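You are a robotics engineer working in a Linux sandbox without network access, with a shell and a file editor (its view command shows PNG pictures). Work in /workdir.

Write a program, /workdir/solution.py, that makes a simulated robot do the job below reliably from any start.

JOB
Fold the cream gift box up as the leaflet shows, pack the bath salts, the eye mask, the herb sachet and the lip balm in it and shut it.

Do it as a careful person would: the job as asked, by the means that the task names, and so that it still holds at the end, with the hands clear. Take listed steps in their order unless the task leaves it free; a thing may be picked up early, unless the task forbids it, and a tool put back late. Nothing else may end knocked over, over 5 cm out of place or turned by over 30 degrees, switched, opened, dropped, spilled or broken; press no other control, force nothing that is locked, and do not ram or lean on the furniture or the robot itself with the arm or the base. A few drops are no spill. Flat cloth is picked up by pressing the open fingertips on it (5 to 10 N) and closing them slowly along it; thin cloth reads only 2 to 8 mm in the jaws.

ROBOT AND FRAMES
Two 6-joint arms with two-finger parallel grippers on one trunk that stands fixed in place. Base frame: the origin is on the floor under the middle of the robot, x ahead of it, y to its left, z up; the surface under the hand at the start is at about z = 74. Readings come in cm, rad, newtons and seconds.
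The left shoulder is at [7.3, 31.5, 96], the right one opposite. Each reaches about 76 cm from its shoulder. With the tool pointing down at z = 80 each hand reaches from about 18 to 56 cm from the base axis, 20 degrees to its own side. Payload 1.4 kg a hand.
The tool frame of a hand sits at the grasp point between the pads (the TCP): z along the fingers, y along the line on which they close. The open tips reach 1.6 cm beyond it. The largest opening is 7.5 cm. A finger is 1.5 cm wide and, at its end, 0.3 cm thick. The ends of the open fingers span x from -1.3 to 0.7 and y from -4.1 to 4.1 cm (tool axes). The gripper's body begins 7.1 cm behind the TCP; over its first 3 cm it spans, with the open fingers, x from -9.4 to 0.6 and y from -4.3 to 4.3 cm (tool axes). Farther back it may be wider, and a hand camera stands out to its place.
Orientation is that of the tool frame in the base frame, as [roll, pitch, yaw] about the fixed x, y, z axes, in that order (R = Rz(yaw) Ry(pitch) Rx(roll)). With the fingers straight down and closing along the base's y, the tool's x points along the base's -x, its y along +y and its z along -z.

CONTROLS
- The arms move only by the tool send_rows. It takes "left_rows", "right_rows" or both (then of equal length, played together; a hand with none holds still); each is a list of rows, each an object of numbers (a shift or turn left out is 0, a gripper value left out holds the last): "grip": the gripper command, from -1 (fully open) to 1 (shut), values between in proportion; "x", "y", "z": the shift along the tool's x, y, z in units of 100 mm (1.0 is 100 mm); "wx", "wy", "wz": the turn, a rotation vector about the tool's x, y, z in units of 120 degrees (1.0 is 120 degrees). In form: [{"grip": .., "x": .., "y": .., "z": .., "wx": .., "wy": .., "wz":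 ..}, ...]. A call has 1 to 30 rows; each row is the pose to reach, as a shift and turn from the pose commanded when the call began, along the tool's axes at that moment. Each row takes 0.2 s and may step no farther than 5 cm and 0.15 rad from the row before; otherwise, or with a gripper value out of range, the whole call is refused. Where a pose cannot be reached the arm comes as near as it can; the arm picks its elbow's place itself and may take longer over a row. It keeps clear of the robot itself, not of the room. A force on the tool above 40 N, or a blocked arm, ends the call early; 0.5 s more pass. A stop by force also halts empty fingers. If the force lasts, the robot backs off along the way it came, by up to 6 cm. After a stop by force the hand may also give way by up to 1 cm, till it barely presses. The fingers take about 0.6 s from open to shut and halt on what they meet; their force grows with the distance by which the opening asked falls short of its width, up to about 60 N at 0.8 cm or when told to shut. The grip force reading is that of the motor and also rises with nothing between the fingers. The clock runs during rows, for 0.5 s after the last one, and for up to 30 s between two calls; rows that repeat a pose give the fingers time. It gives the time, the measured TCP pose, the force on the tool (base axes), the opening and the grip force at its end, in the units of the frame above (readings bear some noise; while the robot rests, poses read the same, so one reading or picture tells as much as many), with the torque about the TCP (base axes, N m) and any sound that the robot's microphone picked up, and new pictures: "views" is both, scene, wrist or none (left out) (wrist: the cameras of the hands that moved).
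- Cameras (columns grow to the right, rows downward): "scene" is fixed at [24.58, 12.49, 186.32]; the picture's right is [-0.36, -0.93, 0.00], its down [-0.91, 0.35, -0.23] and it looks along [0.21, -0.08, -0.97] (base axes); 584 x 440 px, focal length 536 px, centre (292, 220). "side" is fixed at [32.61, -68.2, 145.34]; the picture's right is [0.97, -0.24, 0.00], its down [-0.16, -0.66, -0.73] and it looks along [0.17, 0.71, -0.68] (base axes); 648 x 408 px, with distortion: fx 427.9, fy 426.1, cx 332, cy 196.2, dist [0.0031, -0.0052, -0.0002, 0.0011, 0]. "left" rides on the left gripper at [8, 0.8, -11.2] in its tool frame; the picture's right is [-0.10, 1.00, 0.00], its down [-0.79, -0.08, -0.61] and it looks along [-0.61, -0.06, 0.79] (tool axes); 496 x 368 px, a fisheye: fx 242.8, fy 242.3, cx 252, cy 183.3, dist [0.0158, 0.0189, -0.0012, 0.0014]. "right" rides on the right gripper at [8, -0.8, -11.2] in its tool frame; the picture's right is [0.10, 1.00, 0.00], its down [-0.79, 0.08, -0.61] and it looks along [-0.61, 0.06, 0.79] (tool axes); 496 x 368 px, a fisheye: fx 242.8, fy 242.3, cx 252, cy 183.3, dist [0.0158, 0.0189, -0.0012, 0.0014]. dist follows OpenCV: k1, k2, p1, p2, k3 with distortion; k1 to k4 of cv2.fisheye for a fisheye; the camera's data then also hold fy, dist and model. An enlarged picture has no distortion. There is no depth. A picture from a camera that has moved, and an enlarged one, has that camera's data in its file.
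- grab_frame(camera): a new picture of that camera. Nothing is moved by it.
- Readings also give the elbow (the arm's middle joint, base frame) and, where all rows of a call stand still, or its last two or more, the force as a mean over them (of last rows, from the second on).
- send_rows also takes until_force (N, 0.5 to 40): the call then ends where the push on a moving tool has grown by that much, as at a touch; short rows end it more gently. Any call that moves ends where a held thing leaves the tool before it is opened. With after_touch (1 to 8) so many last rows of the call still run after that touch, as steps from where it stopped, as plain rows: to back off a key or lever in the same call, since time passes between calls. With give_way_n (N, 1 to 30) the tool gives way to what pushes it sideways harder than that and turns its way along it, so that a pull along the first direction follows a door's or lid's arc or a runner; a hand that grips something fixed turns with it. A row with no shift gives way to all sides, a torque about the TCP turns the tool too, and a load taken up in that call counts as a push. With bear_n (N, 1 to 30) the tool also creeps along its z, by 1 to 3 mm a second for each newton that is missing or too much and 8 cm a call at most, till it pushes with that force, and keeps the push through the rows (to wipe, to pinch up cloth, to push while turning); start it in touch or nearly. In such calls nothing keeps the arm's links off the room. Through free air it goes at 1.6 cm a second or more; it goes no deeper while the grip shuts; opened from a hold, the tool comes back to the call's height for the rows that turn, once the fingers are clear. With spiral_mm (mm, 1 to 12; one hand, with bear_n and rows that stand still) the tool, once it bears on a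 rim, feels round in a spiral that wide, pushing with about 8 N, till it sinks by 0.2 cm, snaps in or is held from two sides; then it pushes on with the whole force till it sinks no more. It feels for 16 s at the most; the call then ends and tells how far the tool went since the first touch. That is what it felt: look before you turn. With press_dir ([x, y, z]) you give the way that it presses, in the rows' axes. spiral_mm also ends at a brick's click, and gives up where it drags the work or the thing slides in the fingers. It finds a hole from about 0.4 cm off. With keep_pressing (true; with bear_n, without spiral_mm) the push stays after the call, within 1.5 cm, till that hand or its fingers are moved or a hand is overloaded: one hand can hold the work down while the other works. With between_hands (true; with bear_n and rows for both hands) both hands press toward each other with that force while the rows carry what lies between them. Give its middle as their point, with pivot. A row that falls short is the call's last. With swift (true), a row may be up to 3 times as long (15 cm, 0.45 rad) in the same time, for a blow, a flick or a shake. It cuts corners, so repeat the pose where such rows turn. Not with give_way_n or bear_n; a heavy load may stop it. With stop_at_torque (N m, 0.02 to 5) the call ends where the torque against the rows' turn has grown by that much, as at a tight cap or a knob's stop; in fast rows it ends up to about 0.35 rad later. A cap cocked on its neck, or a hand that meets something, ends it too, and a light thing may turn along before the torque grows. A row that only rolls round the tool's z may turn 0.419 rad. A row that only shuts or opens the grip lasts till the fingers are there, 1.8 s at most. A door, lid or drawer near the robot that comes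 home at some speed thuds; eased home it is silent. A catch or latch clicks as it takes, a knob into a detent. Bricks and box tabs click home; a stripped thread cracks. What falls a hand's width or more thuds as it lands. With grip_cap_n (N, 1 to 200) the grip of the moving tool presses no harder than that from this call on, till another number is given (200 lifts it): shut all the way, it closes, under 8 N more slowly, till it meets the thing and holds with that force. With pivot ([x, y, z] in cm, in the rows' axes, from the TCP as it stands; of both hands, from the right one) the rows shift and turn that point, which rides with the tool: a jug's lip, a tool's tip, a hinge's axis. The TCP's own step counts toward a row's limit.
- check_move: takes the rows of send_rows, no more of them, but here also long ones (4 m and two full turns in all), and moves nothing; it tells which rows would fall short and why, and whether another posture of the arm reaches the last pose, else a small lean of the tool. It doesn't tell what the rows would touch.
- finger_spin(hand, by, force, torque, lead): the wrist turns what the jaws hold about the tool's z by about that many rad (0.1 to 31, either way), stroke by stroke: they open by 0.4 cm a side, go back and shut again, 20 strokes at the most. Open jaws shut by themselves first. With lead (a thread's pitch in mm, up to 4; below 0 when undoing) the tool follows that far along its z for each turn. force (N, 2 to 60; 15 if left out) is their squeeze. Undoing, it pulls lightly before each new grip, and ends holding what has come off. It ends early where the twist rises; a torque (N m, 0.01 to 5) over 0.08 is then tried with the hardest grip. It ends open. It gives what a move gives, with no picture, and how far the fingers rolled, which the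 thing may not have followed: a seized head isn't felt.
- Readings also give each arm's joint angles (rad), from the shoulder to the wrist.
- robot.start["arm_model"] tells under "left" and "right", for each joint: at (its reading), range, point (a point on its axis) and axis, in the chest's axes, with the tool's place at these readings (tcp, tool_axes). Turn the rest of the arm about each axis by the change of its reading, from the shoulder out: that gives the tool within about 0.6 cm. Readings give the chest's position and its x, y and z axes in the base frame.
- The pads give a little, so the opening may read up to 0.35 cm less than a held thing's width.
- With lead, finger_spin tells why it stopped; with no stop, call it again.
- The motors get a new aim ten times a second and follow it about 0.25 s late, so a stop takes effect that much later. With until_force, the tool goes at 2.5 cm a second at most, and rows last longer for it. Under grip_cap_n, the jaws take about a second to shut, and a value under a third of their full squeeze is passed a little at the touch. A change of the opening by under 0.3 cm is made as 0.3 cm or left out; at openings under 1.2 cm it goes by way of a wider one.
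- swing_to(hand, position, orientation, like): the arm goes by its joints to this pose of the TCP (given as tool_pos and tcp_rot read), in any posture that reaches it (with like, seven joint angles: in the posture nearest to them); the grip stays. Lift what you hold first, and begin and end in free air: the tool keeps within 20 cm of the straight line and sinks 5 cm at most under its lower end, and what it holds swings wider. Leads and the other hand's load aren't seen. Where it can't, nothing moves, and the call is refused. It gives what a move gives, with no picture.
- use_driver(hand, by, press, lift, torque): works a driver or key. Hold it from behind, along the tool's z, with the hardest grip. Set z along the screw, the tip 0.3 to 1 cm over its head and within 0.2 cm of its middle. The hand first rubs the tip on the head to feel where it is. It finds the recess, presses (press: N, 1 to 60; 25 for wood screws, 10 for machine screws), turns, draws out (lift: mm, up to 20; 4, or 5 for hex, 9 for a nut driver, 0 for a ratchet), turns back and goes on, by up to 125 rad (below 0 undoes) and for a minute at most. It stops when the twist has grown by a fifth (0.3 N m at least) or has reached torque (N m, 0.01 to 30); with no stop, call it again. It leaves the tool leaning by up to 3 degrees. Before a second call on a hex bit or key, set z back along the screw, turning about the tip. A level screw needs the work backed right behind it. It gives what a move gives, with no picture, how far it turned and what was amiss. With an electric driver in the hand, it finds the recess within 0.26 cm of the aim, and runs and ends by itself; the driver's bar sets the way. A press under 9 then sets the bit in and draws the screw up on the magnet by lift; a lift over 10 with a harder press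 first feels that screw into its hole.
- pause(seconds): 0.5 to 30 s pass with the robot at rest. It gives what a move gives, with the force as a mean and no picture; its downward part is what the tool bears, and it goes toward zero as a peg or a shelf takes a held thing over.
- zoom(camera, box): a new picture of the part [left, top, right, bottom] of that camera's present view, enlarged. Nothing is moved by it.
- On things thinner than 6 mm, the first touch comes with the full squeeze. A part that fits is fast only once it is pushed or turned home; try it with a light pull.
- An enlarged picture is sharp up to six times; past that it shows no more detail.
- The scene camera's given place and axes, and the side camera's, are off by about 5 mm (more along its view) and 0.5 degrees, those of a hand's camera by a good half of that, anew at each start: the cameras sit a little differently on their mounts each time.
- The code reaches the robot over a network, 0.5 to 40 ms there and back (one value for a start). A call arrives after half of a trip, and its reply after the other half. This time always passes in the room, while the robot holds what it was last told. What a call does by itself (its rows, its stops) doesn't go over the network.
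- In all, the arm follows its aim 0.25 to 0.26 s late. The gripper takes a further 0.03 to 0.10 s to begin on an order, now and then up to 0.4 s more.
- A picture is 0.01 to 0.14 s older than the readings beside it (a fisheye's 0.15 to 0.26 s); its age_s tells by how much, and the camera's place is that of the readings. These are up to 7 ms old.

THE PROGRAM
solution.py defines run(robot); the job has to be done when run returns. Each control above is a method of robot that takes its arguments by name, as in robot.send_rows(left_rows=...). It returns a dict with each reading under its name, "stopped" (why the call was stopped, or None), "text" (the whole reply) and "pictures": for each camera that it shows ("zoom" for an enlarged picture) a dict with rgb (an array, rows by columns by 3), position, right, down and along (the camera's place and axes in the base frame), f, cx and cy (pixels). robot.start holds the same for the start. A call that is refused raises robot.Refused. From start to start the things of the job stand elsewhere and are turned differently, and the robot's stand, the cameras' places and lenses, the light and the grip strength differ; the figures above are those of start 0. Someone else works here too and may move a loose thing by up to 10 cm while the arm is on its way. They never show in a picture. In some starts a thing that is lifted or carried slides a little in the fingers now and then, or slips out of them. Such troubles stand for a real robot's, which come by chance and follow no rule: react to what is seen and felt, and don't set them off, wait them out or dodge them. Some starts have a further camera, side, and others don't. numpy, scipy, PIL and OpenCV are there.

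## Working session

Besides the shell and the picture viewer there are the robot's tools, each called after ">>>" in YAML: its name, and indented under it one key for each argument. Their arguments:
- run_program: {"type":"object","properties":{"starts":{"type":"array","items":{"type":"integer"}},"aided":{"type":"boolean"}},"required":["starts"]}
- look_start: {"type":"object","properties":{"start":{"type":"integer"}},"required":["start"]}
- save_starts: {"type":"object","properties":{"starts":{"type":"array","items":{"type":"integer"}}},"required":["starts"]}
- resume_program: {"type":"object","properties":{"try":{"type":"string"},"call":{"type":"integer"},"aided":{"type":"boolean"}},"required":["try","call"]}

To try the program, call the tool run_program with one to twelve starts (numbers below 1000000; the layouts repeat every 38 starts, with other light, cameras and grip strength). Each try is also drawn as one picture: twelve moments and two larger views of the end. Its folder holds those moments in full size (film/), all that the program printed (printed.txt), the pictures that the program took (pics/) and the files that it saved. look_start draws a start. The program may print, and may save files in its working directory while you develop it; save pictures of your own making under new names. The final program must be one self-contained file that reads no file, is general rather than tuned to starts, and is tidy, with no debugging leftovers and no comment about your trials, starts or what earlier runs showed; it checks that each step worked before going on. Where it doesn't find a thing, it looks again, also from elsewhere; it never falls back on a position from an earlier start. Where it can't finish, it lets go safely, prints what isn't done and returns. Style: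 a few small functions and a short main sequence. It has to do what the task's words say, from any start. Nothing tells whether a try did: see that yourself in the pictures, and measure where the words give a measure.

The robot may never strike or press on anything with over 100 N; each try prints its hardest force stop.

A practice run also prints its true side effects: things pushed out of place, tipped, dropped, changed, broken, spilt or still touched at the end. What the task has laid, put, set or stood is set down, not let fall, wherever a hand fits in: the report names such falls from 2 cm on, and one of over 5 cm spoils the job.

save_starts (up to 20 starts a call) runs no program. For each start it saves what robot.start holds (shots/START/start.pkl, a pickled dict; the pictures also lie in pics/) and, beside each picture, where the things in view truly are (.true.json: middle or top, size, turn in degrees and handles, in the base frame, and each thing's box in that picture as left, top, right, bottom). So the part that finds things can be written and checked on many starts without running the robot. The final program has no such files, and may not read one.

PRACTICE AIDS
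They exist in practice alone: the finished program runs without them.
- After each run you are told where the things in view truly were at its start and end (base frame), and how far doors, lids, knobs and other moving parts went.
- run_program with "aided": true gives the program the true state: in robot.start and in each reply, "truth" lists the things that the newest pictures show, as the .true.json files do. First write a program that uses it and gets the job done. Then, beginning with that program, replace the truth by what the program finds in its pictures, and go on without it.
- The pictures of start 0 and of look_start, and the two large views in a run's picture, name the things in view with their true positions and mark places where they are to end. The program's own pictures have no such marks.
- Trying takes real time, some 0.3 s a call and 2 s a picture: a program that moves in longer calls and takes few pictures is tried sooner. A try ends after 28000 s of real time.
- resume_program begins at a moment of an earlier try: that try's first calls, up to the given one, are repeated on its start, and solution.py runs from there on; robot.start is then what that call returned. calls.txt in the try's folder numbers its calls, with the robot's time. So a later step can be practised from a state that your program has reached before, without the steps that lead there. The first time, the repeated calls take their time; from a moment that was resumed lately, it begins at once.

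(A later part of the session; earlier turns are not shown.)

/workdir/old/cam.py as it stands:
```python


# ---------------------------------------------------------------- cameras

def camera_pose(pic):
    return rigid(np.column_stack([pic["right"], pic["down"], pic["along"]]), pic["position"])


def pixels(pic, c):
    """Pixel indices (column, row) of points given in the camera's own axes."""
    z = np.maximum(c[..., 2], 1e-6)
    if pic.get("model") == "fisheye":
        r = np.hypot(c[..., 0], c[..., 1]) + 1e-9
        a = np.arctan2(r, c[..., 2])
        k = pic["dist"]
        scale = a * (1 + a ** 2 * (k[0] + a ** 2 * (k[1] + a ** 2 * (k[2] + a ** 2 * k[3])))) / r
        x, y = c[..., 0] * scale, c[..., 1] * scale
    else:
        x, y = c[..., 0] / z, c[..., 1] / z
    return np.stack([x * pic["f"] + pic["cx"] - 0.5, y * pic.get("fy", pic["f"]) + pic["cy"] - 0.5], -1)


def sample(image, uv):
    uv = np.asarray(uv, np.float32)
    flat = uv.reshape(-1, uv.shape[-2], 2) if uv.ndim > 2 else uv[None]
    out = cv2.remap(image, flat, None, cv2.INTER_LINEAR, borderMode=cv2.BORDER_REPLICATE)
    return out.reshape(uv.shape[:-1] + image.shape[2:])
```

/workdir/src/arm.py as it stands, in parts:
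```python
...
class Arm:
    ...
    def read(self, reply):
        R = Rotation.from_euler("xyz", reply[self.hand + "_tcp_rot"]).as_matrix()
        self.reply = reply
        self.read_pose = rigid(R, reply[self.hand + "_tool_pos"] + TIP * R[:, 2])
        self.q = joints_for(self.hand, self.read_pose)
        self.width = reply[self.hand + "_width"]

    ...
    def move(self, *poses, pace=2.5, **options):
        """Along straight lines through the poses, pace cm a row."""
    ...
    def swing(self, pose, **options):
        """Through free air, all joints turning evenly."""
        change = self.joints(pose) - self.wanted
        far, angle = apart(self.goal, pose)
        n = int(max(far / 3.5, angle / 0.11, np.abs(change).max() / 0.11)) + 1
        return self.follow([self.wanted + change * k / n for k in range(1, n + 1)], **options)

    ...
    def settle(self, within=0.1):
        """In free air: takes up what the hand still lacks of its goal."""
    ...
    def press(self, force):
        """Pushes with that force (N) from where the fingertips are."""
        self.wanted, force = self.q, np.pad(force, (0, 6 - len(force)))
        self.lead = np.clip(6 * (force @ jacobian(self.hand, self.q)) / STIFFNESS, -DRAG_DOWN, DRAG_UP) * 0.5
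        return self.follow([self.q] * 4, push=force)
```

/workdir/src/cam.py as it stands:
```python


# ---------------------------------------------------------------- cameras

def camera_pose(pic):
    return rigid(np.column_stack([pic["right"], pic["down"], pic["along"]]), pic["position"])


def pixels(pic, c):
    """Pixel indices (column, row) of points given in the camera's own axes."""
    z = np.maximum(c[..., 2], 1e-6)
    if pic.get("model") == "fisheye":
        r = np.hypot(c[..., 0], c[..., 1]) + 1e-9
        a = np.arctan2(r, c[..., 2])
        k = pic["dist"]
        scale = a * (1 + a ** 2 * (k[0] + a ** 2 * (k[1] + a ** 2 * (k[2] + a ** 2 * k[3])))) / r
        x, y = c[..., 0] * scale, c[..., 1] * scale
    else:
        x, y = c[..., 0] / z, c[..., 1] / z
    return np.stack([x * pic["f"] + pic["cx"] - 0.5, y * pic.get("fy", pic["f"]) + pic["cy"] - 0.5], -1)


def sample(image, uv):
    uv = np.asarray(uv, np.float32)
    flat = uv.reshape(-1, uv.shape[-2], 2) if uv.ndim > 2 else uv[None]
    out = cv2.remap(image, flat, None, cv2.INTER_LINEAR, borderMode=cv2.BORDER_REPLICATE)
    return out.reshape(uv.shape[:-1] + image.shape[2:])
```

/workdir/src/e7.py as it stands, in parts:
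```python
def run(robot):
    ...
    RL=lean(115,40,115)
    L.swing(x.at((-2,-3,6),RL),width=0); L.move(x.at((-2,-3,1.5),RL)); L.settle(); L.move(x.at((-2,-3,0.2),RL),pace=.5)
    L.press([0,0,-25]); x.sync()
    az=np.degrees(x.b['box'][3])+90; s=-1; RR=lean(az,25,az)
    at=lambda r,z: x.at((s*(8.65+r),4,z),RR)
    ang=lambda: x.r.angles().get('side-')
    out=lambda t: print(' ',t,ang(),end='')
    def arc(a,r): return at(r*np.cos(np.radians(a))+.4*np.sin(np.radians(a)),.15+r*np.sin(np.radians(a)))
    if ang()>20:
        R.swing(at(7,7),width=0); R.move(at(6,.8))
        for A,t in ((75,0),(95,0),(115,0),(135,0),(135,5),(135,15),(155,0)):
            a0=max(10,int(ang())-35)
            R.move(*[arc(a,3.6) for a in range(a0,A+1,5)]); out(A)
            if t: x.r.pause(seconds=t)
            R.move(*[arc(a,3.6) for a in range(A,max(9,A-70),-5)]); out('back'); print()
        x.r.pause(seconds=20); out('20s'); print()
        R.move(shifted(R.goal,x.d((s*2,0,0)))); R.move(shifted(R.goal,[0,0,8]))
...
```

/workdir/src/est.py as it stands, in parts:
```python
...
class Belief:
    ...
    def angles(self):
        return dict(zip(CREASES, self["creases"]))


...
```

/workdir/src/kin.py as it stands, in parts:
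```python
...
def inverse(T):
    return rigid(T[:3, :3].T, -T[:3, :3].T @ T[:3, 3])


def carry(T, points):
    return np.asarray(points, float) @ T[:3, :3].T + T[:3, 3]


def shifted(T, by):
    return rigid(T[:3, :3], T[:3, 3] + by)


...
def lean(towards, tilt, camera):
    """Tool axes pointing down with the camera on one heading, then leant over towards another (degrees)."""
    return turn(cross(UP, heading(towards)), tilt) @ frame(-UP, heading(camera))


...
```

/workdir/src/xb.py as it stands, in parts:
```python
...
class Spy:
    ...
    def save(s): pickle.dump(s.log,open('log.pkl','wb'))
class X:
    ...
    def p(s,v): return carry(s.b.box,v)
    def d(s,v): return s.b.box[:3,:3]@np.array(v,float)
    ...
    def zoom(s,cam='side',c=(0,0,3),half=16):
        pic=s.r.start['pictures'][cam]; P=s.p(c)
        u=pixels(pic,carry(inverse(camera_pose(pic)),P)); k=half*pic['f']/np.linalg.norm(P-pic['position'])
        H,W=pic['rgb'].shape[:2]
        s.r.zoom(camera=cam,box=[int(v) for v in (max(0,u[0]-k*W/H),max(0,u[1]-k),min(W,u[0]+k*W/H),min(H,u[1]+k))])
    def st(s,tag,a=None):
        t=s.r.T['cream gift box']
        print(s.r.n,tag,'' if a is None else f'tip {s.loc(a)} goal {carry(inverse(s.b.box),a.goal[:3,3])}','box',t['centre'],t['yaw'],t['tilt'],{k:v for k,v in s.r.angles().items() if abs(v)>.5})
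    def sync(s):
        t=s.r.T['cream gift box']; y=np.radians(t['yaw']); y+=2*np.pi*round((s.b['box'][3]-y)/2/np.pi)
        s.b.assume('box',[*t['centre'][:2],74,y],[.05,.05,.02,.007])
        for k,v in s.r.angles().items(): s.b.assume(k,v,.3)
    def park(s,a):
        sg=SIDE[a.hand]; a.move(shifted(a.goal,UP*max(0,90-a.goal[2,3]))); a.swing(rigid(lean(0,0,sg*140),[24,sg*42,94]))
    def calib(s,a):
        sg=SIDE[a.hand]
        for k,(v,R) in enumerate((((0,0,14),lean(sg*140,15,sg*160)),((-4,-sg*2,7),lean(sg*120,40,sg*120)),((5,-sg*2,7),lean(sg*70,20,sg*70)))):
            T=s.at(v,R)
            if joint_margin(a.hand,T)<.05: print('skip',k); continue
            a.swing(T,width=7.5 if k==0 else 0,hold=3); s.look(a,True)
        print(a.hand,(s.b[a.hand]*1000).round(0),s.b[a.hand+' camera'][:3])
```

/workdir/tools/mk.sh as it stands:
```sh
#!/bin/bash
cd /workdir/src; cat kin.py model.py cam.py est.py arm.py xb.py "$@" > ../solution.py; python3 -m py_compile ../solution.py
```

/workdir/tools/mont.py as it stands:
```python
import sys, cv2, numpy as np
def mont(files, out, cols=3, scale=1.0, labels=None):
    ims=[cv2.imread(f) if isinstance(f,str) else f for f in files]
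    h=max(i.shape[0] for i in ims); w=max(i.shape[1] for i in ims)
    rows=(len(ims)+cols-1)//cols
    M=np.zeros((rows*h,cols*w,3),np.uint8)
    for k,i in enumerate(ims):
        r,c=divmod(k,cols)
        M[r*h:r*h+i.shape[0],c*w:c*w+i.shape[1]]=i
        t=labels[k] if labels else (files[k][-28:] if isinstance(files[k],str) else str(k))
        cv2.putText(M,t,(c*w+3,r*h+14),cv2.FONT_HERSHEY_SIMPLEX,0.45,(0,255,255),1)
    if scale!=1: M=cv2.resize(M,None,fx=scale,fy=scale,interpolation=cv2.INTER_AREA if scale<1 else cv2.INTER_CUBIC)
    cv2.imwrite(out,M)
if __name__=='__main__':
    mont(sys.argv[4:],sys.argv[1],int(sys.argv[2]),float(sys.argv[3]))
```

>>> run_program:
  starts: [2]
  aided: true

```text
start 2: the program ran to its end; ended at 97 s after 65 calls; force stops 0; side effects: gift box is still touched; picture: runs/027_start2/film.png
truly, at the start (base frame, cm): cream gift box middle [36.0, -15.1, 74.1], turned -164.0 degrees; bath salts middle [57.3, 29.4, 76.2], turned 161.0 degrees; cream gift box inside top [36.0, -15.3, 74.3], turned -164.0 degrees; eye mask middle [54.1, 22.5, 76.1], turned 156.0 degrees; herb sachet middle [48.6, 8.4, 76.1], turned 155.0 degrees; lip balm middle [51.7, 15.3, 76.2], turned 162.0 degrees; cream gift box right front ear middle [22.4, -8.1, 74.1], turned to -0.0 degrees (shut 90.0, open 0.0); cream gift box front wall middle [33.1, -5.1, 74.1], turned to -0.0 degrees (shut 90.0, open 0.0); cream gift box wall top middle [32.3, -2.5, 74.1], turned to -0.0 degrees (shut 90.0, open 0.0); cream gift box inner wall middle [31.6, 0.2, 74.1], turned to 0.0 degrees (shut 90.0, open 0.0); cream gift box right side middle [25.3, -18.2, 74.1], turned to 0.0 degrees (shut 90.0, open 0.0); cream gift box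 left front ear middle [43.7, -1.9, 74.1], turned to -0.0 degrees (shut 90.0, open 0.0); cream gift box left side middle [46.7, -12.0, 74.1], turned to 0.0 degrees (shut 90.0, open 0.0); cream gift box right back ear middle [28.2, -28.1, 74.1], turned to 0.0 degrees (shut 90.0, open 0.0); cream gift box back wall middle [38.8, -25.1, 74.1], turned to -0.0 degrees (shut 90.0, open 0.0); cream gift box left back ear middle [49.5, -21.9, 74.1], turned to 0.0 degrees (shut 90.0, open 0.0)
truly, at the end (base frame, cm): cream gift box middle [36.0, -15.5, 74.1], turned -165.0 degrees; bath salts middle [57.3, 29.4, 76.2], turned 161.0 degrees; cream gift box inside top [36.1, -15.7, 74.3], turned -165.0 degrees; eye mask middle [54.1, 22.5, 76.1], turned 156.0 degrees; herb sachet middle [48.6, 8.4, 76.1], turned 155.0 degrees; lip balm middle [51.7, 15.3, 76.2], turned 162.0 degrees; cream gift box front wall middle [33.4, -5.5, 74.2], turned to 0.0 degrees (shut 90.0, open 0.0); cream gift box right side middle [25.3, -18.4, 74.2], turned to 0.0 degrees (shut 90.0, open 0.0); cream gift box wall top middle [32.7, -2.8, 74.2], turned to -0.0 degrees (shut 90.0, open 0.0); cream gift box right front ear middle [22.6, -8.2, 74.2], turned to 0.0 degrees (shut 90.0, open 0.0); cream gift box inner wall middle [31.9, -0.1, 74.2], turned to -0.0 degrees (shut 90.0, open 0.0); cream gift box left side middle [46.8, -12.6, 74.3], turned to 2.9 degrees (shut 90.0, open 0.0); cream gift box back wall middle [38.7, -25.5, 74.1], turned to 0.0 degrees (shut 90.0, open 0.0); cream gift box left front ear middle [44.1, -2.5, 74.3], turned to 0.0 degrees (shut 90.0, open 0.0); cream gift box right back ear middle [28.0, -28.3, 74.2], turned to 0.0 degrees (shut 90.0, open 0.0); cream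 gift box left back ear middle [49.4, -22.6, 74.3], turned to 0.0 degrees (shut 90.0, open 0.0)
truly, parts that move: cream gift box right front ear turns from 90 (shut) to 0 (open) degrees: -0 at the start, -0 to -0 on the way, 0 at the end; cream gift box front wall turns from 90 (shut) to 0 (open) degrees: -0 at the start, -0 to -0 on the way, 0 at the end; cream gift box wall top turns from 90 (shut) to 0 (open) degrees: -0 at the start, -0 to -0 on the way, -0 at the end; cream gift box inner wall turns from 90 (shut) to 0 (open) degrees: 0 at the start, 0 to 0 on the way, -0 at the end; cream gift box right side turns from 90 (shut) to 0 (open) degrees: 0 at the start, 0 to 0 on the way, 0 at the end; cream gift box left front ear turns from 90 (shut) to 0 (open) degrees: -0 at the start, -0 to -0 on the way, 0 at the end; cream gift box left side turns from 90 (shut) to 0 (open) degrees: 0 at the start, 0 to 13.1 on the way, 2.9 at the end; cream gift box right back ear turns from 90 (shut) to 0 (open) degrees: 0 at the start, 0 to 0 on the way, 0 at the end
skip 0
left [-16.  -2.  15.   5. -13.  94.] [ 0.04 -0.06 -0.17]
right [  6.  27. -22.  32.  34. -22.] [0.13 0.11 0.07]
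  down [ 5.04 -0.55] 0.0  in [ 4.89 -0.48] 0.0  push [ 4.43 -0.61] 0.0
  4 [ 4.13 -0.51] -0.0  8 [ 4.07 -0.35] 1.7  12 [4.12 0.08] 5.5  15 [4.08 0.44] 9.8  17 [1.73 0.7 ] 0.0  out [5.5  2.12] 0.0
  down [ 5.04 -0.54] 0.0  in [ 4.99 -0.49] 0.0  push [ 4.1  -0.63] -0.0
  8 [ 4.07 -0.53] -0.0  14 [ 4.02 -0.1 ] 4.3  20 [-0.58  0.51] 0.0  out [4.9  2.19] 0.0
  down [ 5.01 -0.54] 0.0  in [ 4.89 -0.48] 0.0  push [ 4.11 -0.64] -0.0
  8 [ 4.09 -0.51] -0.0  14 [ 4.06 -0.08] 4.5  20 [3.93 0.65] 13.1  26 [-0.76  1.25] 2.9  out [4.74 2.95] 2.9

65 end  box [36.0, -15.5, 74.1] -165.0 0 {'side-': 2.9}
```

```bash
cd /workdir && cat > src/e8.py <<'E'
def run(robot):
    x=X(robot); L,R=x.L,x.R
    x.park(R); x.calib(L); x.park(L); x.calib(R)
    x.park(R); x.zoom('scene',(-3,0,0),12); x.sync()
    RL=lean(115,40,115)
    L.swing(x.at((3,-3,6),RL),width=0); L.move(x.at((3,-3,1.5),RL)); L.settle(); L.move(x.at((3,-3,0.2),RL),pace=.5)
    s=-1; Y=4; out=x.d((s,0,0)); L.press(np.array([0,0,-27])+5*out); x.sync()
    az=np.degrees(x.b['box'][3]); oaz=np.degrees(np.arctan2(out[1],out[0]))
    def at(r,z,roll,w):
        RR=lean(oaz,-roll,az+90); o=RR[:,1]*np.sign(RR[:,1]@out)
        return shifted(x.at((s*(8.65+r),Y,z),RR),-o*(w/2 if w else -.2))
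    def loc():
        T=R.pose; p=carry(inverse(x.b.box),T[:3,3]+T[:3,1]*np.sign(T[:3,1]@out)*(R.width/2 if R.width>1 else -.2)); return np.array([s*p[0]-8.65,p[2]])
    ang=lambda: x.r.angles().get('side-')
    show=lambda t: print(' ',t,loc(),ang(),end='')
    for cycle,F in enumerate((12,12,14)):
        a0=ang(); x.sync(); roll=5
        if a0>5: break
        R.swing(at(6,4,roll,0),width=0); R.move(at(5.6,.8,roll,0)); R.settle(.05)
        R.move(at(5.5,0,roll,0),pace=.3,push=[0,0,-1]); show('down'); z0=loc()[1]
        R.move(at(5,z0,roll,0),pace=.2,push=-3*out+[0,0,-1]); show('in')
        R.move(*[at(5,z0,roll,0)]*5,push=-F*out+[0,0,-1]); show('push'); r1,z1=loc(); print(); err=0
        for a in (6,12,18,24,28,32):
            r=np.radians(a); z=z1+.15+4.85*np.sin(r); last=ang()
            R.move(at(5-4.85*(1-np.cos(r)),z+err,max(5,a-8),0),pace=.25,push=-F*out); show(a); err+=.5*(z-loc()[1])
            if ang()<last-1: break
        else: x.r.pause(seconds=5); show('held')
        R.move(shifted(R.goal,out*1.5),pace=.4); show('out'); print()
    print()
    roll=-6; F=9
    R.move(at(7,4,0,0)); R.move(at(6,3,roll,7.5),width=7.5,hold=3)
    R.move(at(5.6,.8,roll,7.5)); R.settle(.05); a0=ang()
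    R.move(at(5.5,0,roll,7.5),pace=.3,push=[0,0,-1]); show('down'); z0=loc()[1]
    R.move(at(4.9,z0,roll,7.5),pace=.2,push=-3*out+[0,0,-1]); show('in')
    R.move(*[at(4.9,z0,roll,7.5)]*5,push=-F*out+[0,0,-1]); show('push'); r1,z1=loc()
    for a in (18,26,34,42):
        r=np.radians(a); z=z1+.15+4.85*(np.sin(r)-np.sin(np.radians(a0)))
        R.move(at(4.9*np.cos(r),z,roll,7.5),pace=.25,push=-F*out); show(a)
    print()
    wid=lambda a: np.interp(a,[40,130],[7.5,3])
    def arc(a):
        r=np.interp(a,[40,90],[4.5,3.8]); t=np.radians(a)
        return at(r*np.cos(t)+.15*np.sin(t)+np.interp(a,[40,90],[.3,0]),.15+r*np.sin(t)-.15*np.cos(t)-np.interp(a,[40,90],[.6,0]),roll,wid(a))
    if ang()>30:
        a0=45
        for A,t in ((70,0),(90,0),(110,0),(130,0),(130,5),(130,15),(150,0)):
            R.move(*[arc(a) for a in range(a0,A+1,5)],push=-7*out*np.sin(np.radians(A))+[0,0,7*np.cos(np.radians(A))],width=(wid(a0),wid(A))); show(A)
            if t: x.r.pause(seconds=t)
            a0=A-55
            R.move(*[arc(max(a,40)) for a in range(A,a0-1,-5)],width=(wid(A),wid(a0))); show('back'); print(); a0=max(a0,40)
        for t in (2,5,20): x.r.pause(seconds=t); show(t)
    R.move(shifted(R.goal,[0,0,8]))
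    x.park(R); x.zoom('scene',(0,0,0),17); x.st('end')
    x.r.save()
E
tools/mk.sh e8.py
```

```text
(no output)
```

>>> run_program:
  starts: [2]
  aided: true

```text
start 2: the program ran to its end; ended at 83 s after 56 calls; force stops 0; side effects: gift box is still touched; picture: runs/028_start2/film.png
truly, at the start (base frame, cm): cream gift box middle [36.0, -15.1, 74.1], turned -164.0 degrees; bath salts middle [57.3, 29.4, 76.2], turned 161.0 degrees; cream gift box inside top [36.0, -15.3, 74.3], turned -164.0 degrees; eye mask middle [54.1, 22.5, 76.1], turned 156.0 degrees; herb sachet middle [48.6, 8.4, 76.1], turned 155.0 degrees; lip balm middle [51.7, 15.3, 76.2], turned 162.0 degrees; cream gift box right front ear middle [22.4, -8.1, 74.1], turned to -0.0 degrees (shut 90.0, open 0.0); cream gift box front wall middle [33.1, -5.1, 74.1], turned to -0.0 degrees (shut 90.0, open 0.0); cream gift box wall top middle [32.3, -2.5, 74.1], turned to -0.0 degrees (shut 90.0, open 0.0); cream gift box inner wall middle [31.6, 0.2, 74.1], turned to 0.0 degrees (shut 90.0, open 0.0); cream gift box right side middle [25.3, -18.2, 74.1], turned to 0.0 degrees (shut 90.0, open 0.0); cream gift box left front ear middle [43.7, -1.9, 74.1], turned to -0.0 degrees (shut 90.0, open 0.0); cream gift box left side middle [46.7, -12.0, 74.1], turned to 0.0 degrees (shut 90.0, open 0.0); cream gift box right back ear middle [28.2, -28.1, 74.1], turned to 0.0 degrees (shut 90.0, open 0.0); cream gift box back wall middle [38.8, -25.1, 74.1], turned to -0.0 degrees (shut 90.0, open 0.0); cream gift box left back ear middle [49.5, -21.9, 74.1], turned to 0.0 degrees (shut 90.0, open 0.0)
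truly, at the end (base frame, cm): cream gift box middle [36.0, -15.5, 74.1], turned -165.0 degrees; bath salts middle [57.3, 29.4, 76.2], turned 161.0 degrees; cream gift box inside top [36.1, -15.6, 74.3], turned -165.0 degrees; eye mask middle [54.1, 22.5, 76.1], turned 156.0 degrees; herb sachet middle [48.6, 8.4, 76.1], turned 155.0 degrees; lip balm middle [51.7, 15.3, 76.2], turned 162.0 degrees; cream gift box front wall middle [33.4, -5.4, 74.2], turned to 0.0 degrees (shut 90.0, open 0.0); cream gift box right side middle [25.3, -18.3, 74.2], turned to 0.0 degrees (shut 90.0, open 0.0); cream gift box wall top middle [32.6, -2.7, 74.2], turned to -0.0 degrees (shut 90.0, open 0.0); cream gift box right front ear middle [22.6, -8.2, 74.2], turned to 0.0 degrees (shut 90.0, open 0.0); cream gift box inner wall middle [31.9, -0.1, 74.2], turned to -0.0 degrees (shut 90.0, open 0.0); cream gift box left side middle [46.6, -12.6, 75.0], turned to 20.5 degrees (shut 90.0, open 0.0); cream gift box back wall middle [38.7, -25.5, 74.1], turned to 0.0 degrees (shut 90.0, open 0.0); cream gift box left front ear middle [43.9, -2.5, 75.0], turned to 0.0 degrees (shut 90.0, open 0.0); cream gift box right back ear middle [28.0, -28.3, 74.2], turned to 0.0 degrees (shut 90.0, open 0.0); cream gift box left back ear middle [49.3, -22.6, 75.0], turned to 0.0 degrees (shut 90.0, open 0.0)
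truly, parts that move: cream gift box right front ear turns from 90 (shut) to 0 (open) degrees: -0 at the start, -0 to -0 on the way, 0 at the end; cream gift box front wall turns from 90 (shut) to 0 (open) degrees: -0 at the start, -0 to -0 on the way, 0 at the end; cream gift box wall top turns from 90 (shut) to 0 (open) degrees: -0 at the start, -0 to -0 on the way, -0 at the end; cream gift box inner wall turns from 90 (shut) to 0 (open) degrees: 0 at the start, 0 to 0 on the way, -0 at the end; cream gift box right side turns from 90 (shut) to 0 (open) degrees: 0 at the start, 0 to 0 on the way, 0 at the end; cream gift box left front ear turns from 90 (shut) to 0 (open) degrees: -0 at the start, -0 to -0 on the way, 0 at the end; cream gift box left side turns from 90 (shut) to 0 (open) degrees: 0 at the start, 0 to 30 on the way, 20.5 at the end; cream gift box right back ear turns from 90 (shut) to 0 (open) degrees: 0 at the start, 0 to 0 on the way, 0 at the end
skip 0
left [-16.  -3.  16.   4. -13.  94.] [ 0.04 -0.06 -0.15]
right [  7.  27. -24.  33.  34. -22.] [0.14 0.09 0.06]
  down [ 5.04 -0.52] 0.0  in [ 4.92 -0.49] 0.0  push [ 4.22 -0.63] -0.0
  6 [ 4.21 -0.51] -0.0  12 [ 4.19 -0.21] 3.3  18 [4.21 0.39] 9.0  24 [3.92 1.06] 16.3  28 [3.66 1.78] 25.1  32 [-0.96  0.5 ] 8.5  out [5.49 3.07] 8.5

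  down [ 5.18 -0.49] 8.5  in [ 4.75 -0.44] 8.5  push [ 4.06 -0.54] 8.5  18 [ 4.01 -0.34] 10.1  26 [3.88 0.31] 17.4  34 [3.71 0.83] 23.9  42 [3.5  1.31] 30.0
56 end  box [36.0, -15.5, 74.1] -165.0 0 {'side-': 20.5}
```

```bash
cd /workdir && python3 - <<'E'
s=open('src/e8.py').read()
s=s.replace("for a in (6,12,18,24,28,32):","for a in (8,15,21,26):").replace("max(5,a-8)","max(5,a-6)")
s=s.replace("""    for a in (18,26,34,42):
        r=np.radians(a); z=z1+.15+4.85*(np.sin(r)-np.sin(np.radians(a0)))
        R.move(at(4.9*np.cos(r),z,roll,7.5),pace=.25,push=-F*out); show(a)""","""    err=.4
    for a in (20,32,44):
        r=np.radians(a); z=z1+.15+4.85*(np.sin(r)-np.sin(np.radians(a0)))
        R.move(at(4.9*np.cos(r),z+err,roll,7.5),pace=.25,push=-F*out); show(a); err+=.7*(z-loc()[1])""")
s=s.replace("if ang()>30:","if ang()>20:")
open('src/e8.py','w').write(s)
E
tools/mk.sh e8.py
```

```text
(no output)
```

>>> run_program:
  starts: [2]
  aided: true

```text
start 2: the program ran to its end; ended at 180 s after 73 calls; force stops 0; side effects: gift box is still touched; picture: runs/029_start2/film.png
truly, at the start (base frame, cm): cream gift box middle [36.0, -15.1, 74.1], turned -164.0 degrees; bath salts middle [57.3, 29.4, 76.2], turned 161.0 degrees; cream gift box inside top [36.0, -15.3, 74.3], turned -164.0 degrees; eye mask middle [54.1, 22.5, 76.1], turned 156.0 degrees; herb sachet middle [48.6, 8.4, 76.1], turned 155.0 degrees; lip balm middle [51.7, 15.3, 76.2], turned 162.0 degrees; cream gift box right front ear middle [22.4, -8.1, 74.1], turned to -0.0 degrees (shut 90.0, open 0.0); cream gift box front wall middle [33.1, -5.1, 74.1], turned to -0.0 degrees (shut 90.0, open 0.0); cream gift box wall top middle [32.3, -2.5, 74.1],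 turned to -0.0 degrees (shut 90.0, open 0.0); cream gift box inner wall middle [31.6, 0.2, 74.1], turned to 0.0 degrees (shut 90.0, open 0.0); cream gift box right side middle [25.3, -18.2, 74.1], turned to 0.0 degrees (shut 90.0, open 0.0); cream gift box left front ear middle [43.7, -1.9, 74.1], turned to -0.0 degrees (shut 90.0, open 0.0); cream gift box left side middle [46.7, -12.0, 74.1], turned to 0.0 degrees (shut 90.0, open 0.0); cream gift box right back ear middle [28.2, -28.1, 74.1], turned to 0.0 degrees (shut 90.0, open 0.0); cream gift box back wall middle [38.8, -25.1, 74.1], turned to -0.0 degrees (shut 90.0, open 0.0); cream gift box left back ear middle [49.5, -21.9, 74.1], turned to 0.0 degrees (shut 90.0, open 0.0)
truly, at the end (base frame, cm): cream gift box middle [36.2, -15.7, 74.1], turned -166.0 degrees; bath salts middle [57.3, 29.4, 76.2], turned 161.0 degrees; cream gift box inside top [36.2, -15.9, 74.3], turned -166.0 degrees; eye mask middle [54.1, 22.5, 76.1], turned 156.0 degrees; herb sachet middle [48.6, 8.4, 76.1], turned 155.0 degrees; lip balm middle [51.7, 15.3, 76.2], turned 162.0 degrees; cream gift box front wall middle [33.6, -5.6, 74.2], turned to 0.0 degrees (shut 90.0, open 0.0); cream gift box right side middle [25.4, -18.4, 74.2], turned to 0.0 degrees (shut 90.0, open 0.0); cream gift box wall top middle [32.9, -2.9, 74.2], turned to -0.0 degrees (shut 90.0, open 0.0); cream gift box right front ear middle [22.8, -8.3, 74.2], turned to 0.0 degrees (shut 90.0, open 0.0); cream gift box inner wall middle [32.2, -0.3, 74.2], turned to -0.0 degrees (shut 90.0, open 0.0); cream gift box left side middle [46.7, -13.0, 75.2], turned to 25.4 degrees (shut 90.0, open 0.0); cream gift box back wall middle [38.8, -25.7, 74.1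], turned to 0.0 degrees (shut 90.0, open 0.0); cream gift box left front ear middle [44.1, -2.8, 75.2], turned to 0.0 degrees (shut 90.0, open 0.0); cream gift box right back ear middle [28.0, -28.4, 74.2], turned to 0.0 degrees (shut 90.0, open 0.0); cream gift box left back ear middle [49.3, -23.0, 75.2], turned to 0.0 degrees (shut 90.0, open 0.0)
truly, parts that move: cream gift box right front ear turns from 90 (shut) to 0 (open) degrees: -0 at the start, -0 to -0 on the way, 0 at the end; cream gift box front wall turns from 90 (shut) to 0 (open) degrees: -0 at the start, -0 to -0 on the way, 0 at the end; cream gift box wall top turns from 90 (shut) to 0 (open) degrees: -0 at the start, -0 to -0 on the way, -0 at the end; cream gift box inner wall turns from 90 (shut) to 0 (open) degrees: 0 at the start, 0 to 0 on the way, -0 at the end; cream gift box right side turns from 90 (shut) to 0 (open) degrees: 0 at the start, 0 to 0 on the way, 0 at the end; cream gift box left front ear turns from 90 (shut) to 0 (open) degrees: -0 at the start, -0 to -0 on the way, 0 at the end; cream gift box left side turns from 90 (shut) to 0 (open) degrees: 0 at the start, 0 to 56.6 on the way, 25.4 at the end; cream gift box right back ear turns from 90 (shut) to 0 (open) degrees: 0 at the start, 0 to 0 on the way, 0 at the end
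skip 0
left [-16.  -3.  17.   4. -13.  93.] [ 0.04 -0.06 -0.16]
right [  7.  25. -21.  31.  34. -20.] [0.14 0.07 0.06]
  down [ 5.14 -0.31] 0.0  in [ 4.69 -0.42] 0.0  push [ 4.23 -0.56] -0.0
  8 [ 4.22 -0.49] -0.0  15 [4.24 0.12] 6.2  21 [3.89 0.77] 11.9  26 [3.71 1.37] 18.5  held [3.71 1.37] 18.5  out [5.65 2.48] 5.3

  down [ 5.16 -0.43] 5.3  in [ 4.89 -0.4 ] 5.3  push [ 4.1  -0.49] 5.3  20 [4.   0.15] 11.7  32 [3.66 1.41] 26.4  44 [2.85 2.65] 43.9
  70 [2.13 3.4 ] 56.6  back [3.99 2.33] 26.6
  90 [-2.15  3.08] 25.4  back [3.94 2.34] 25.4
  110 [-3.31  2.85] 25.4  back [2.58 3.11] 25.4
  130 [-4.26  2.08] 25.4  back [1.26 3.84] 25.4
  130 [-4.28  2.07] 25.4  back [1.19 3.79] 25.4
  130 [-4.23  2.08] 25.4  back [1.26 3.74] 25.4
  150 [-3.8  1.3] 25.4  back [-0.29  3.86] 25.4
  2 [-0.29  3.86] 25.4  5 [-0.29  3.86] 25.4  20 [-0.29  3.86] 25.473 end  box [36.2, -15.7, 74.1] -166.0 0 {'side-': 25.4}
```

```bash
cd /workdir && python3 - <<'E'
s=open('src/e8.py').read()
i=s.index("    wid=lambda a:"); j=s.index("    R.move(shifted(R.goal,[0,0,8]))")
s=s[:i]+'''    R.move(shifted(R.goal,out*3),pace=.6); show('out'); R.move(at(5.8,.3,roll,7.5)); a0=ang(); m=1.3; print()
    wid=lambda a: np.interp(a,[40,130],[7.5,3])
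    def arc(a):
        t=np.radians(a)
        if a<=90: return at(4.85*np.cos(t)+.15*np.sin(t),max(.3,4.85*np.sin(t)-m),roll,wid(a))
        return at((4.85-m)*np.cos(t)+.15*np.sin(t),(4.85-m)*np.sin(t),roll,wid(a))
    def force(a): t=np.radians(max(a,80)); return -10*out*np.sin(t)+[0,0,10*np.cos(t)]
    if ang()>10:
        for A,t in ((70,0),(90,0),(110,0),(130,0),(130,5),(130,15),(150,0)):
            a0=int(ang())-5
            R.move(arc(a0),width=wid(a0)); R.move(*[arc(a) for a in range(a0,A+1,5)],push=force(A),width=(wid(a0),wid(A))); show(A)
            if t: x.r.pause(seconds=t); show('t')
            a0=max(A-70,15)
            R.move(*[arc(a) for a in range(A,a0-1,-7)],width=(wid(A),wid(a0))); show('back'); print()
        for t in (2,5,20): x.r.pause(seconds=t); show(t)
'''+s[j:]
open('src/e8.py','w').write(s)
E
tools/mk.sh e8.py
```

```text
(no output)
```

>>> run_program:
  starts: [2]
  aided: true

```text
start 2: the program ran to its end; ended at 187 s after 82 calls; force stops 0; side effects: gift box is still touched; picture: runs/030_start2/film.png
truly, at the start (base frame, cm): cream gift box middle [36.0, -15.1, 74.1], turned -164.0 degrees; bath salts middle [57.3, 29.4, 76.2], turned 161.0 degrees; cream gift box inside top [36.0, -15.3, 74.3], turned -164.0 degrees; eye mask middle [54.1, 22.5, 76.1], turned 156.0 degrees; herb sachet middle [48.6, 8.4, 76.1], turned 155.0 degrees; lip balm middle [51.7, 15.3, 76.2], turned 162.0 degrees; cream gift box right front ear middle [22.4, -8.1, 74.1], turned to -0.0 degrees (shut 90.0, open 0.0); cream gift box front wall middle [33.1, -5.1, 74.1], turned to -0.0 degrees (shut 90.0, open 0.0); cream gift box wall top middle [32.3, -2.5, 74.1], turned to -0.0 degrees (shut 90.0, open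 0.0); cream gift box inner wall middle [31.6, 0.2, 74.1], turned to 0.0 degrees (shut 90.0, open 0.0); cream gift box right side middle [25.3, -18.2, 74.1], turned to 0.0 degrees (shut 90.0, open 0.0); cream gift box left front ear middle [43.7, -1.9, 74.1], turned to -0.0 degrees (shut 90.0, open 0.0); cream gift box left side middle [46.7, -12.0, 74.1], turned to 0.0 degrees (shut 90.0, open 0.0); cream gift box right back ear middle [28.2, -28.1, 74.1], turned to 0.0 degrees (shut 90.0, open 0.0); cream gift box back wall middle [38.8, -25.1, 74.1], turned to -0.0 degrees (shut 90.0, open 0.0); cream gift box left back ear middle [49.5, -21.9, 74.1], turned to 0.0 degrees (shut 90.0, open 0.0)
truly, at the end (base frame, cm): cream gift box middle [36.2, -15.6, 74.1], turned -165.0 degrees; bath salts middle [57.3, 29.4, 76.2], turned 161.0 degrees; cream gift box inside top [36.2, -15.7, 74.3], turned -165.0 degrees; eye mask middle [54.1, 22.5, 76.1], turned 156.0 degrees; herb sachet middle [48.6, 8.4, 76.1], turned 155.0 degrees; lip balm middle [51.7, 15.3, 76.2], turned 162.0 degrees; cream gift box front wall middle [33.5, -5.5, 74.2], turned to 0.0 degrees (shut 90.0, open 0.0); cream gift box right side middle [25.4, -18.4, 74.1], turned to 0.0 degrees (shut 90.0, open 0.0); cream gift box wall top middle [32.8, -2.8, 74.2], turned to -0.0 degrees (shut 90.0, open 0.0); cream gift box right front ear middle [22.8, -8.2, 74.2], turned to 0.0 degrees (shut 90.0, open 0.0); cream gift box inner wall middle [32.1, -0.2, 74.2], turned to -0.0 degrees (shut 90.0, open 0.0); cream gift box left side middle [44.9, -13.3, 76.6], turned to 81.1 degrees (shut 90.0, open 0.0); cream gift box left front ear middle [42.3, -3.1, 76.6], turned to -1.1 degrees (shut 90.0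, open 0.0); cream gift box back wall middle [38.8, -25.6, 74.1], turned to 0.0 degrees (shut 90.0, open 0.0); cream gift box right back ear middle [28.1, -28.4, 74.2], turned to 0.0 degrees (shut 90.0, open 0.0); cream gift box left back ear middle [47.6, -23.2, 76.6], turned to -1.1 degrees (shut 90.0, open 0.0)
truly, parts that move: cream gift box right front ear turns from 90 (shut) to 0 (open) degrees: -0 at the start, -0 to -0 on the way, 0 at the end; cream gift box front wall turns from 90 (shut) to 0 (open) degrees: -0 at the start, -0 to -0 on the way, 0 at the end; cream gift box wall top turns from 90 (shut) to 0 (open) degrees: -0 at the start, -0 to -0 on the way, -0 at the end; cream gift box inner wall turns from 90 (shut) to 0 (open) degrees: 0 at the start, 0 to 0 on the way, -0 at the end; cream gift box right side turns from 90 (shut) to 0 (open) degrees: 0 at the start, 0 to 0 on the way, 0 at the end; cream gift box left front ear turns from 90 (shut) to 0 (open) degrees: -0 at the start, -4.5 to -0 on the way, -1.1 at the end; cream gift box left side turns from 90 (shut) to 0 (open) degrees: 0 at the start, 0 to 137 on the way, 81.1 at the end; cream gift box right back ear turns from 90 (shut) to 0 (open) degrees: 0 at the start, 0 to 0 on the way, 0 at the end
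skip 0
left [-16.  -4.  18.   3. -12.  93.] [ 0.04 -0.06 -0.14]
right [  8.  26. -22.  31.  35. -20.] [0.15 0.07 0.05]
  down [ 5.19 -0.34] 0.0  in [ 4.7  -0.45] 0.0  push [ 4.27 -0.63] -0.0
  8 [ 4.26 -0.52] -0.0  15 [4.31 0.05] 5.6  21 [4.12 0.8 ] 13.4  26 [3.86 1.38] 20.3  held [3.86 1.38] 20.3  out [5.76 2.45] 6.6

  down [ 5.26 -0.37] 6.6  in [ 4.74 -0.43] 6.6  push [ 4.19 -0.52] 6.6  20 [3.96 0.06] 11.9  32 [3.6  1.28] 26.2  44 [2.85 2.48] 43.2
  out [6.49 3.66] 17.8
  70 [1.43 3.02] 64.0  back [4.74 0.52] 30.2
  90 [-1.08  3.1 ] 98.7  back [4.92 0.56] 48.2
  110 [-2.87  2.12] 134.3  back [4.21 1.83] 68.0
  130 [-2.95  1.94] 136.6  back [2.45 2.92] 73.6
  130 [-2.88  1.95] 136.3  t [-2.88  1.95] 136.3  back [2.68 2.99] 80.3
  130 [-2.91  1.92] 136.3  t [-2.91  1.92] 136.3  back [2.36 2.88] 81.0
  150 [-2.61  1.62] 137.0  back [1.01 3.43] 81.1
  2 [1.01 3.43] 81.1  5 [1.01 3.43] 81.1  20 [1.01 3.43] 81.182 end  box [36.2, -15.6, 74.1] -165.0 0 {'side-': 81.1, 'front ear-': -1.1, 'back ear-': -1.1}
```

```bash
cd /workdir
cat tools/layouts.py; ls v | head -40; cat tools/lib.py
```

```text
from lib import *
ims=[]
for s in range(38):
    p=load(f'shots/{s}/pics/000_scene.png')
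    S=2.2
    X,Y=np.meshgrid(np.arange(100,5,-1/S),np.arange(62,-72,-1/S),indexing='ij')
    P=np.stack([X,Y,X*0+74],-1)
    im=sample(p['rgb'],pixels(p,carry(np.linalg.inv(camera_pose(p)),P.reshape(-1,3)).reshape(P.shape)))[...,::-1].copy()
    for y in (30,-30): cv2.circle(im,(int((62-y)*S),int((100-6)*S)),4,(0,0,255),-1)
    for x in (20,40,60): cv2.line(im,(0,int((100-x)*S)),(12,int((100-x)*S)),(0,255,0))
    ims.append(im)
mont(ims[:20],'v/a.png',5,1,[str(i) for i in range(20)])
mont(ims[20:],'v/b.png',5,1,[str(i) for i in range(20,38)])
a.png
b.png
blank_raw.png
cal.pkl
import sys,json,glob,pickle,os
sys.path.insert(0,'/workdir/tools')
from mont import mont
for _f in os.environ.get('MODS','kin model cam est arm').split():
    exec(open(f'/workdir/src/{_f}.py').read())
np.set_printoptions(precision=2,suppress=True,linewidth=170)
def load(f):
    p={k:(np.array(v) if isinstance(v,list) else v) for k,v in json.load(open(f[:-4]+'.json')).items()}
    p['rgb']=np.ascontiguousarray(cv2.imread(f)[...,::-1]); return p
def truthT(T):
    if isinstance(T,list): T={t['name']:t for t in T}
    t=T['cream gift box']; return rigid(turn(UP,t['yaw']),[*t['centre'][:2],74.0])

class FakeRobot:
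    def __init__(s,start): s.start=start
```

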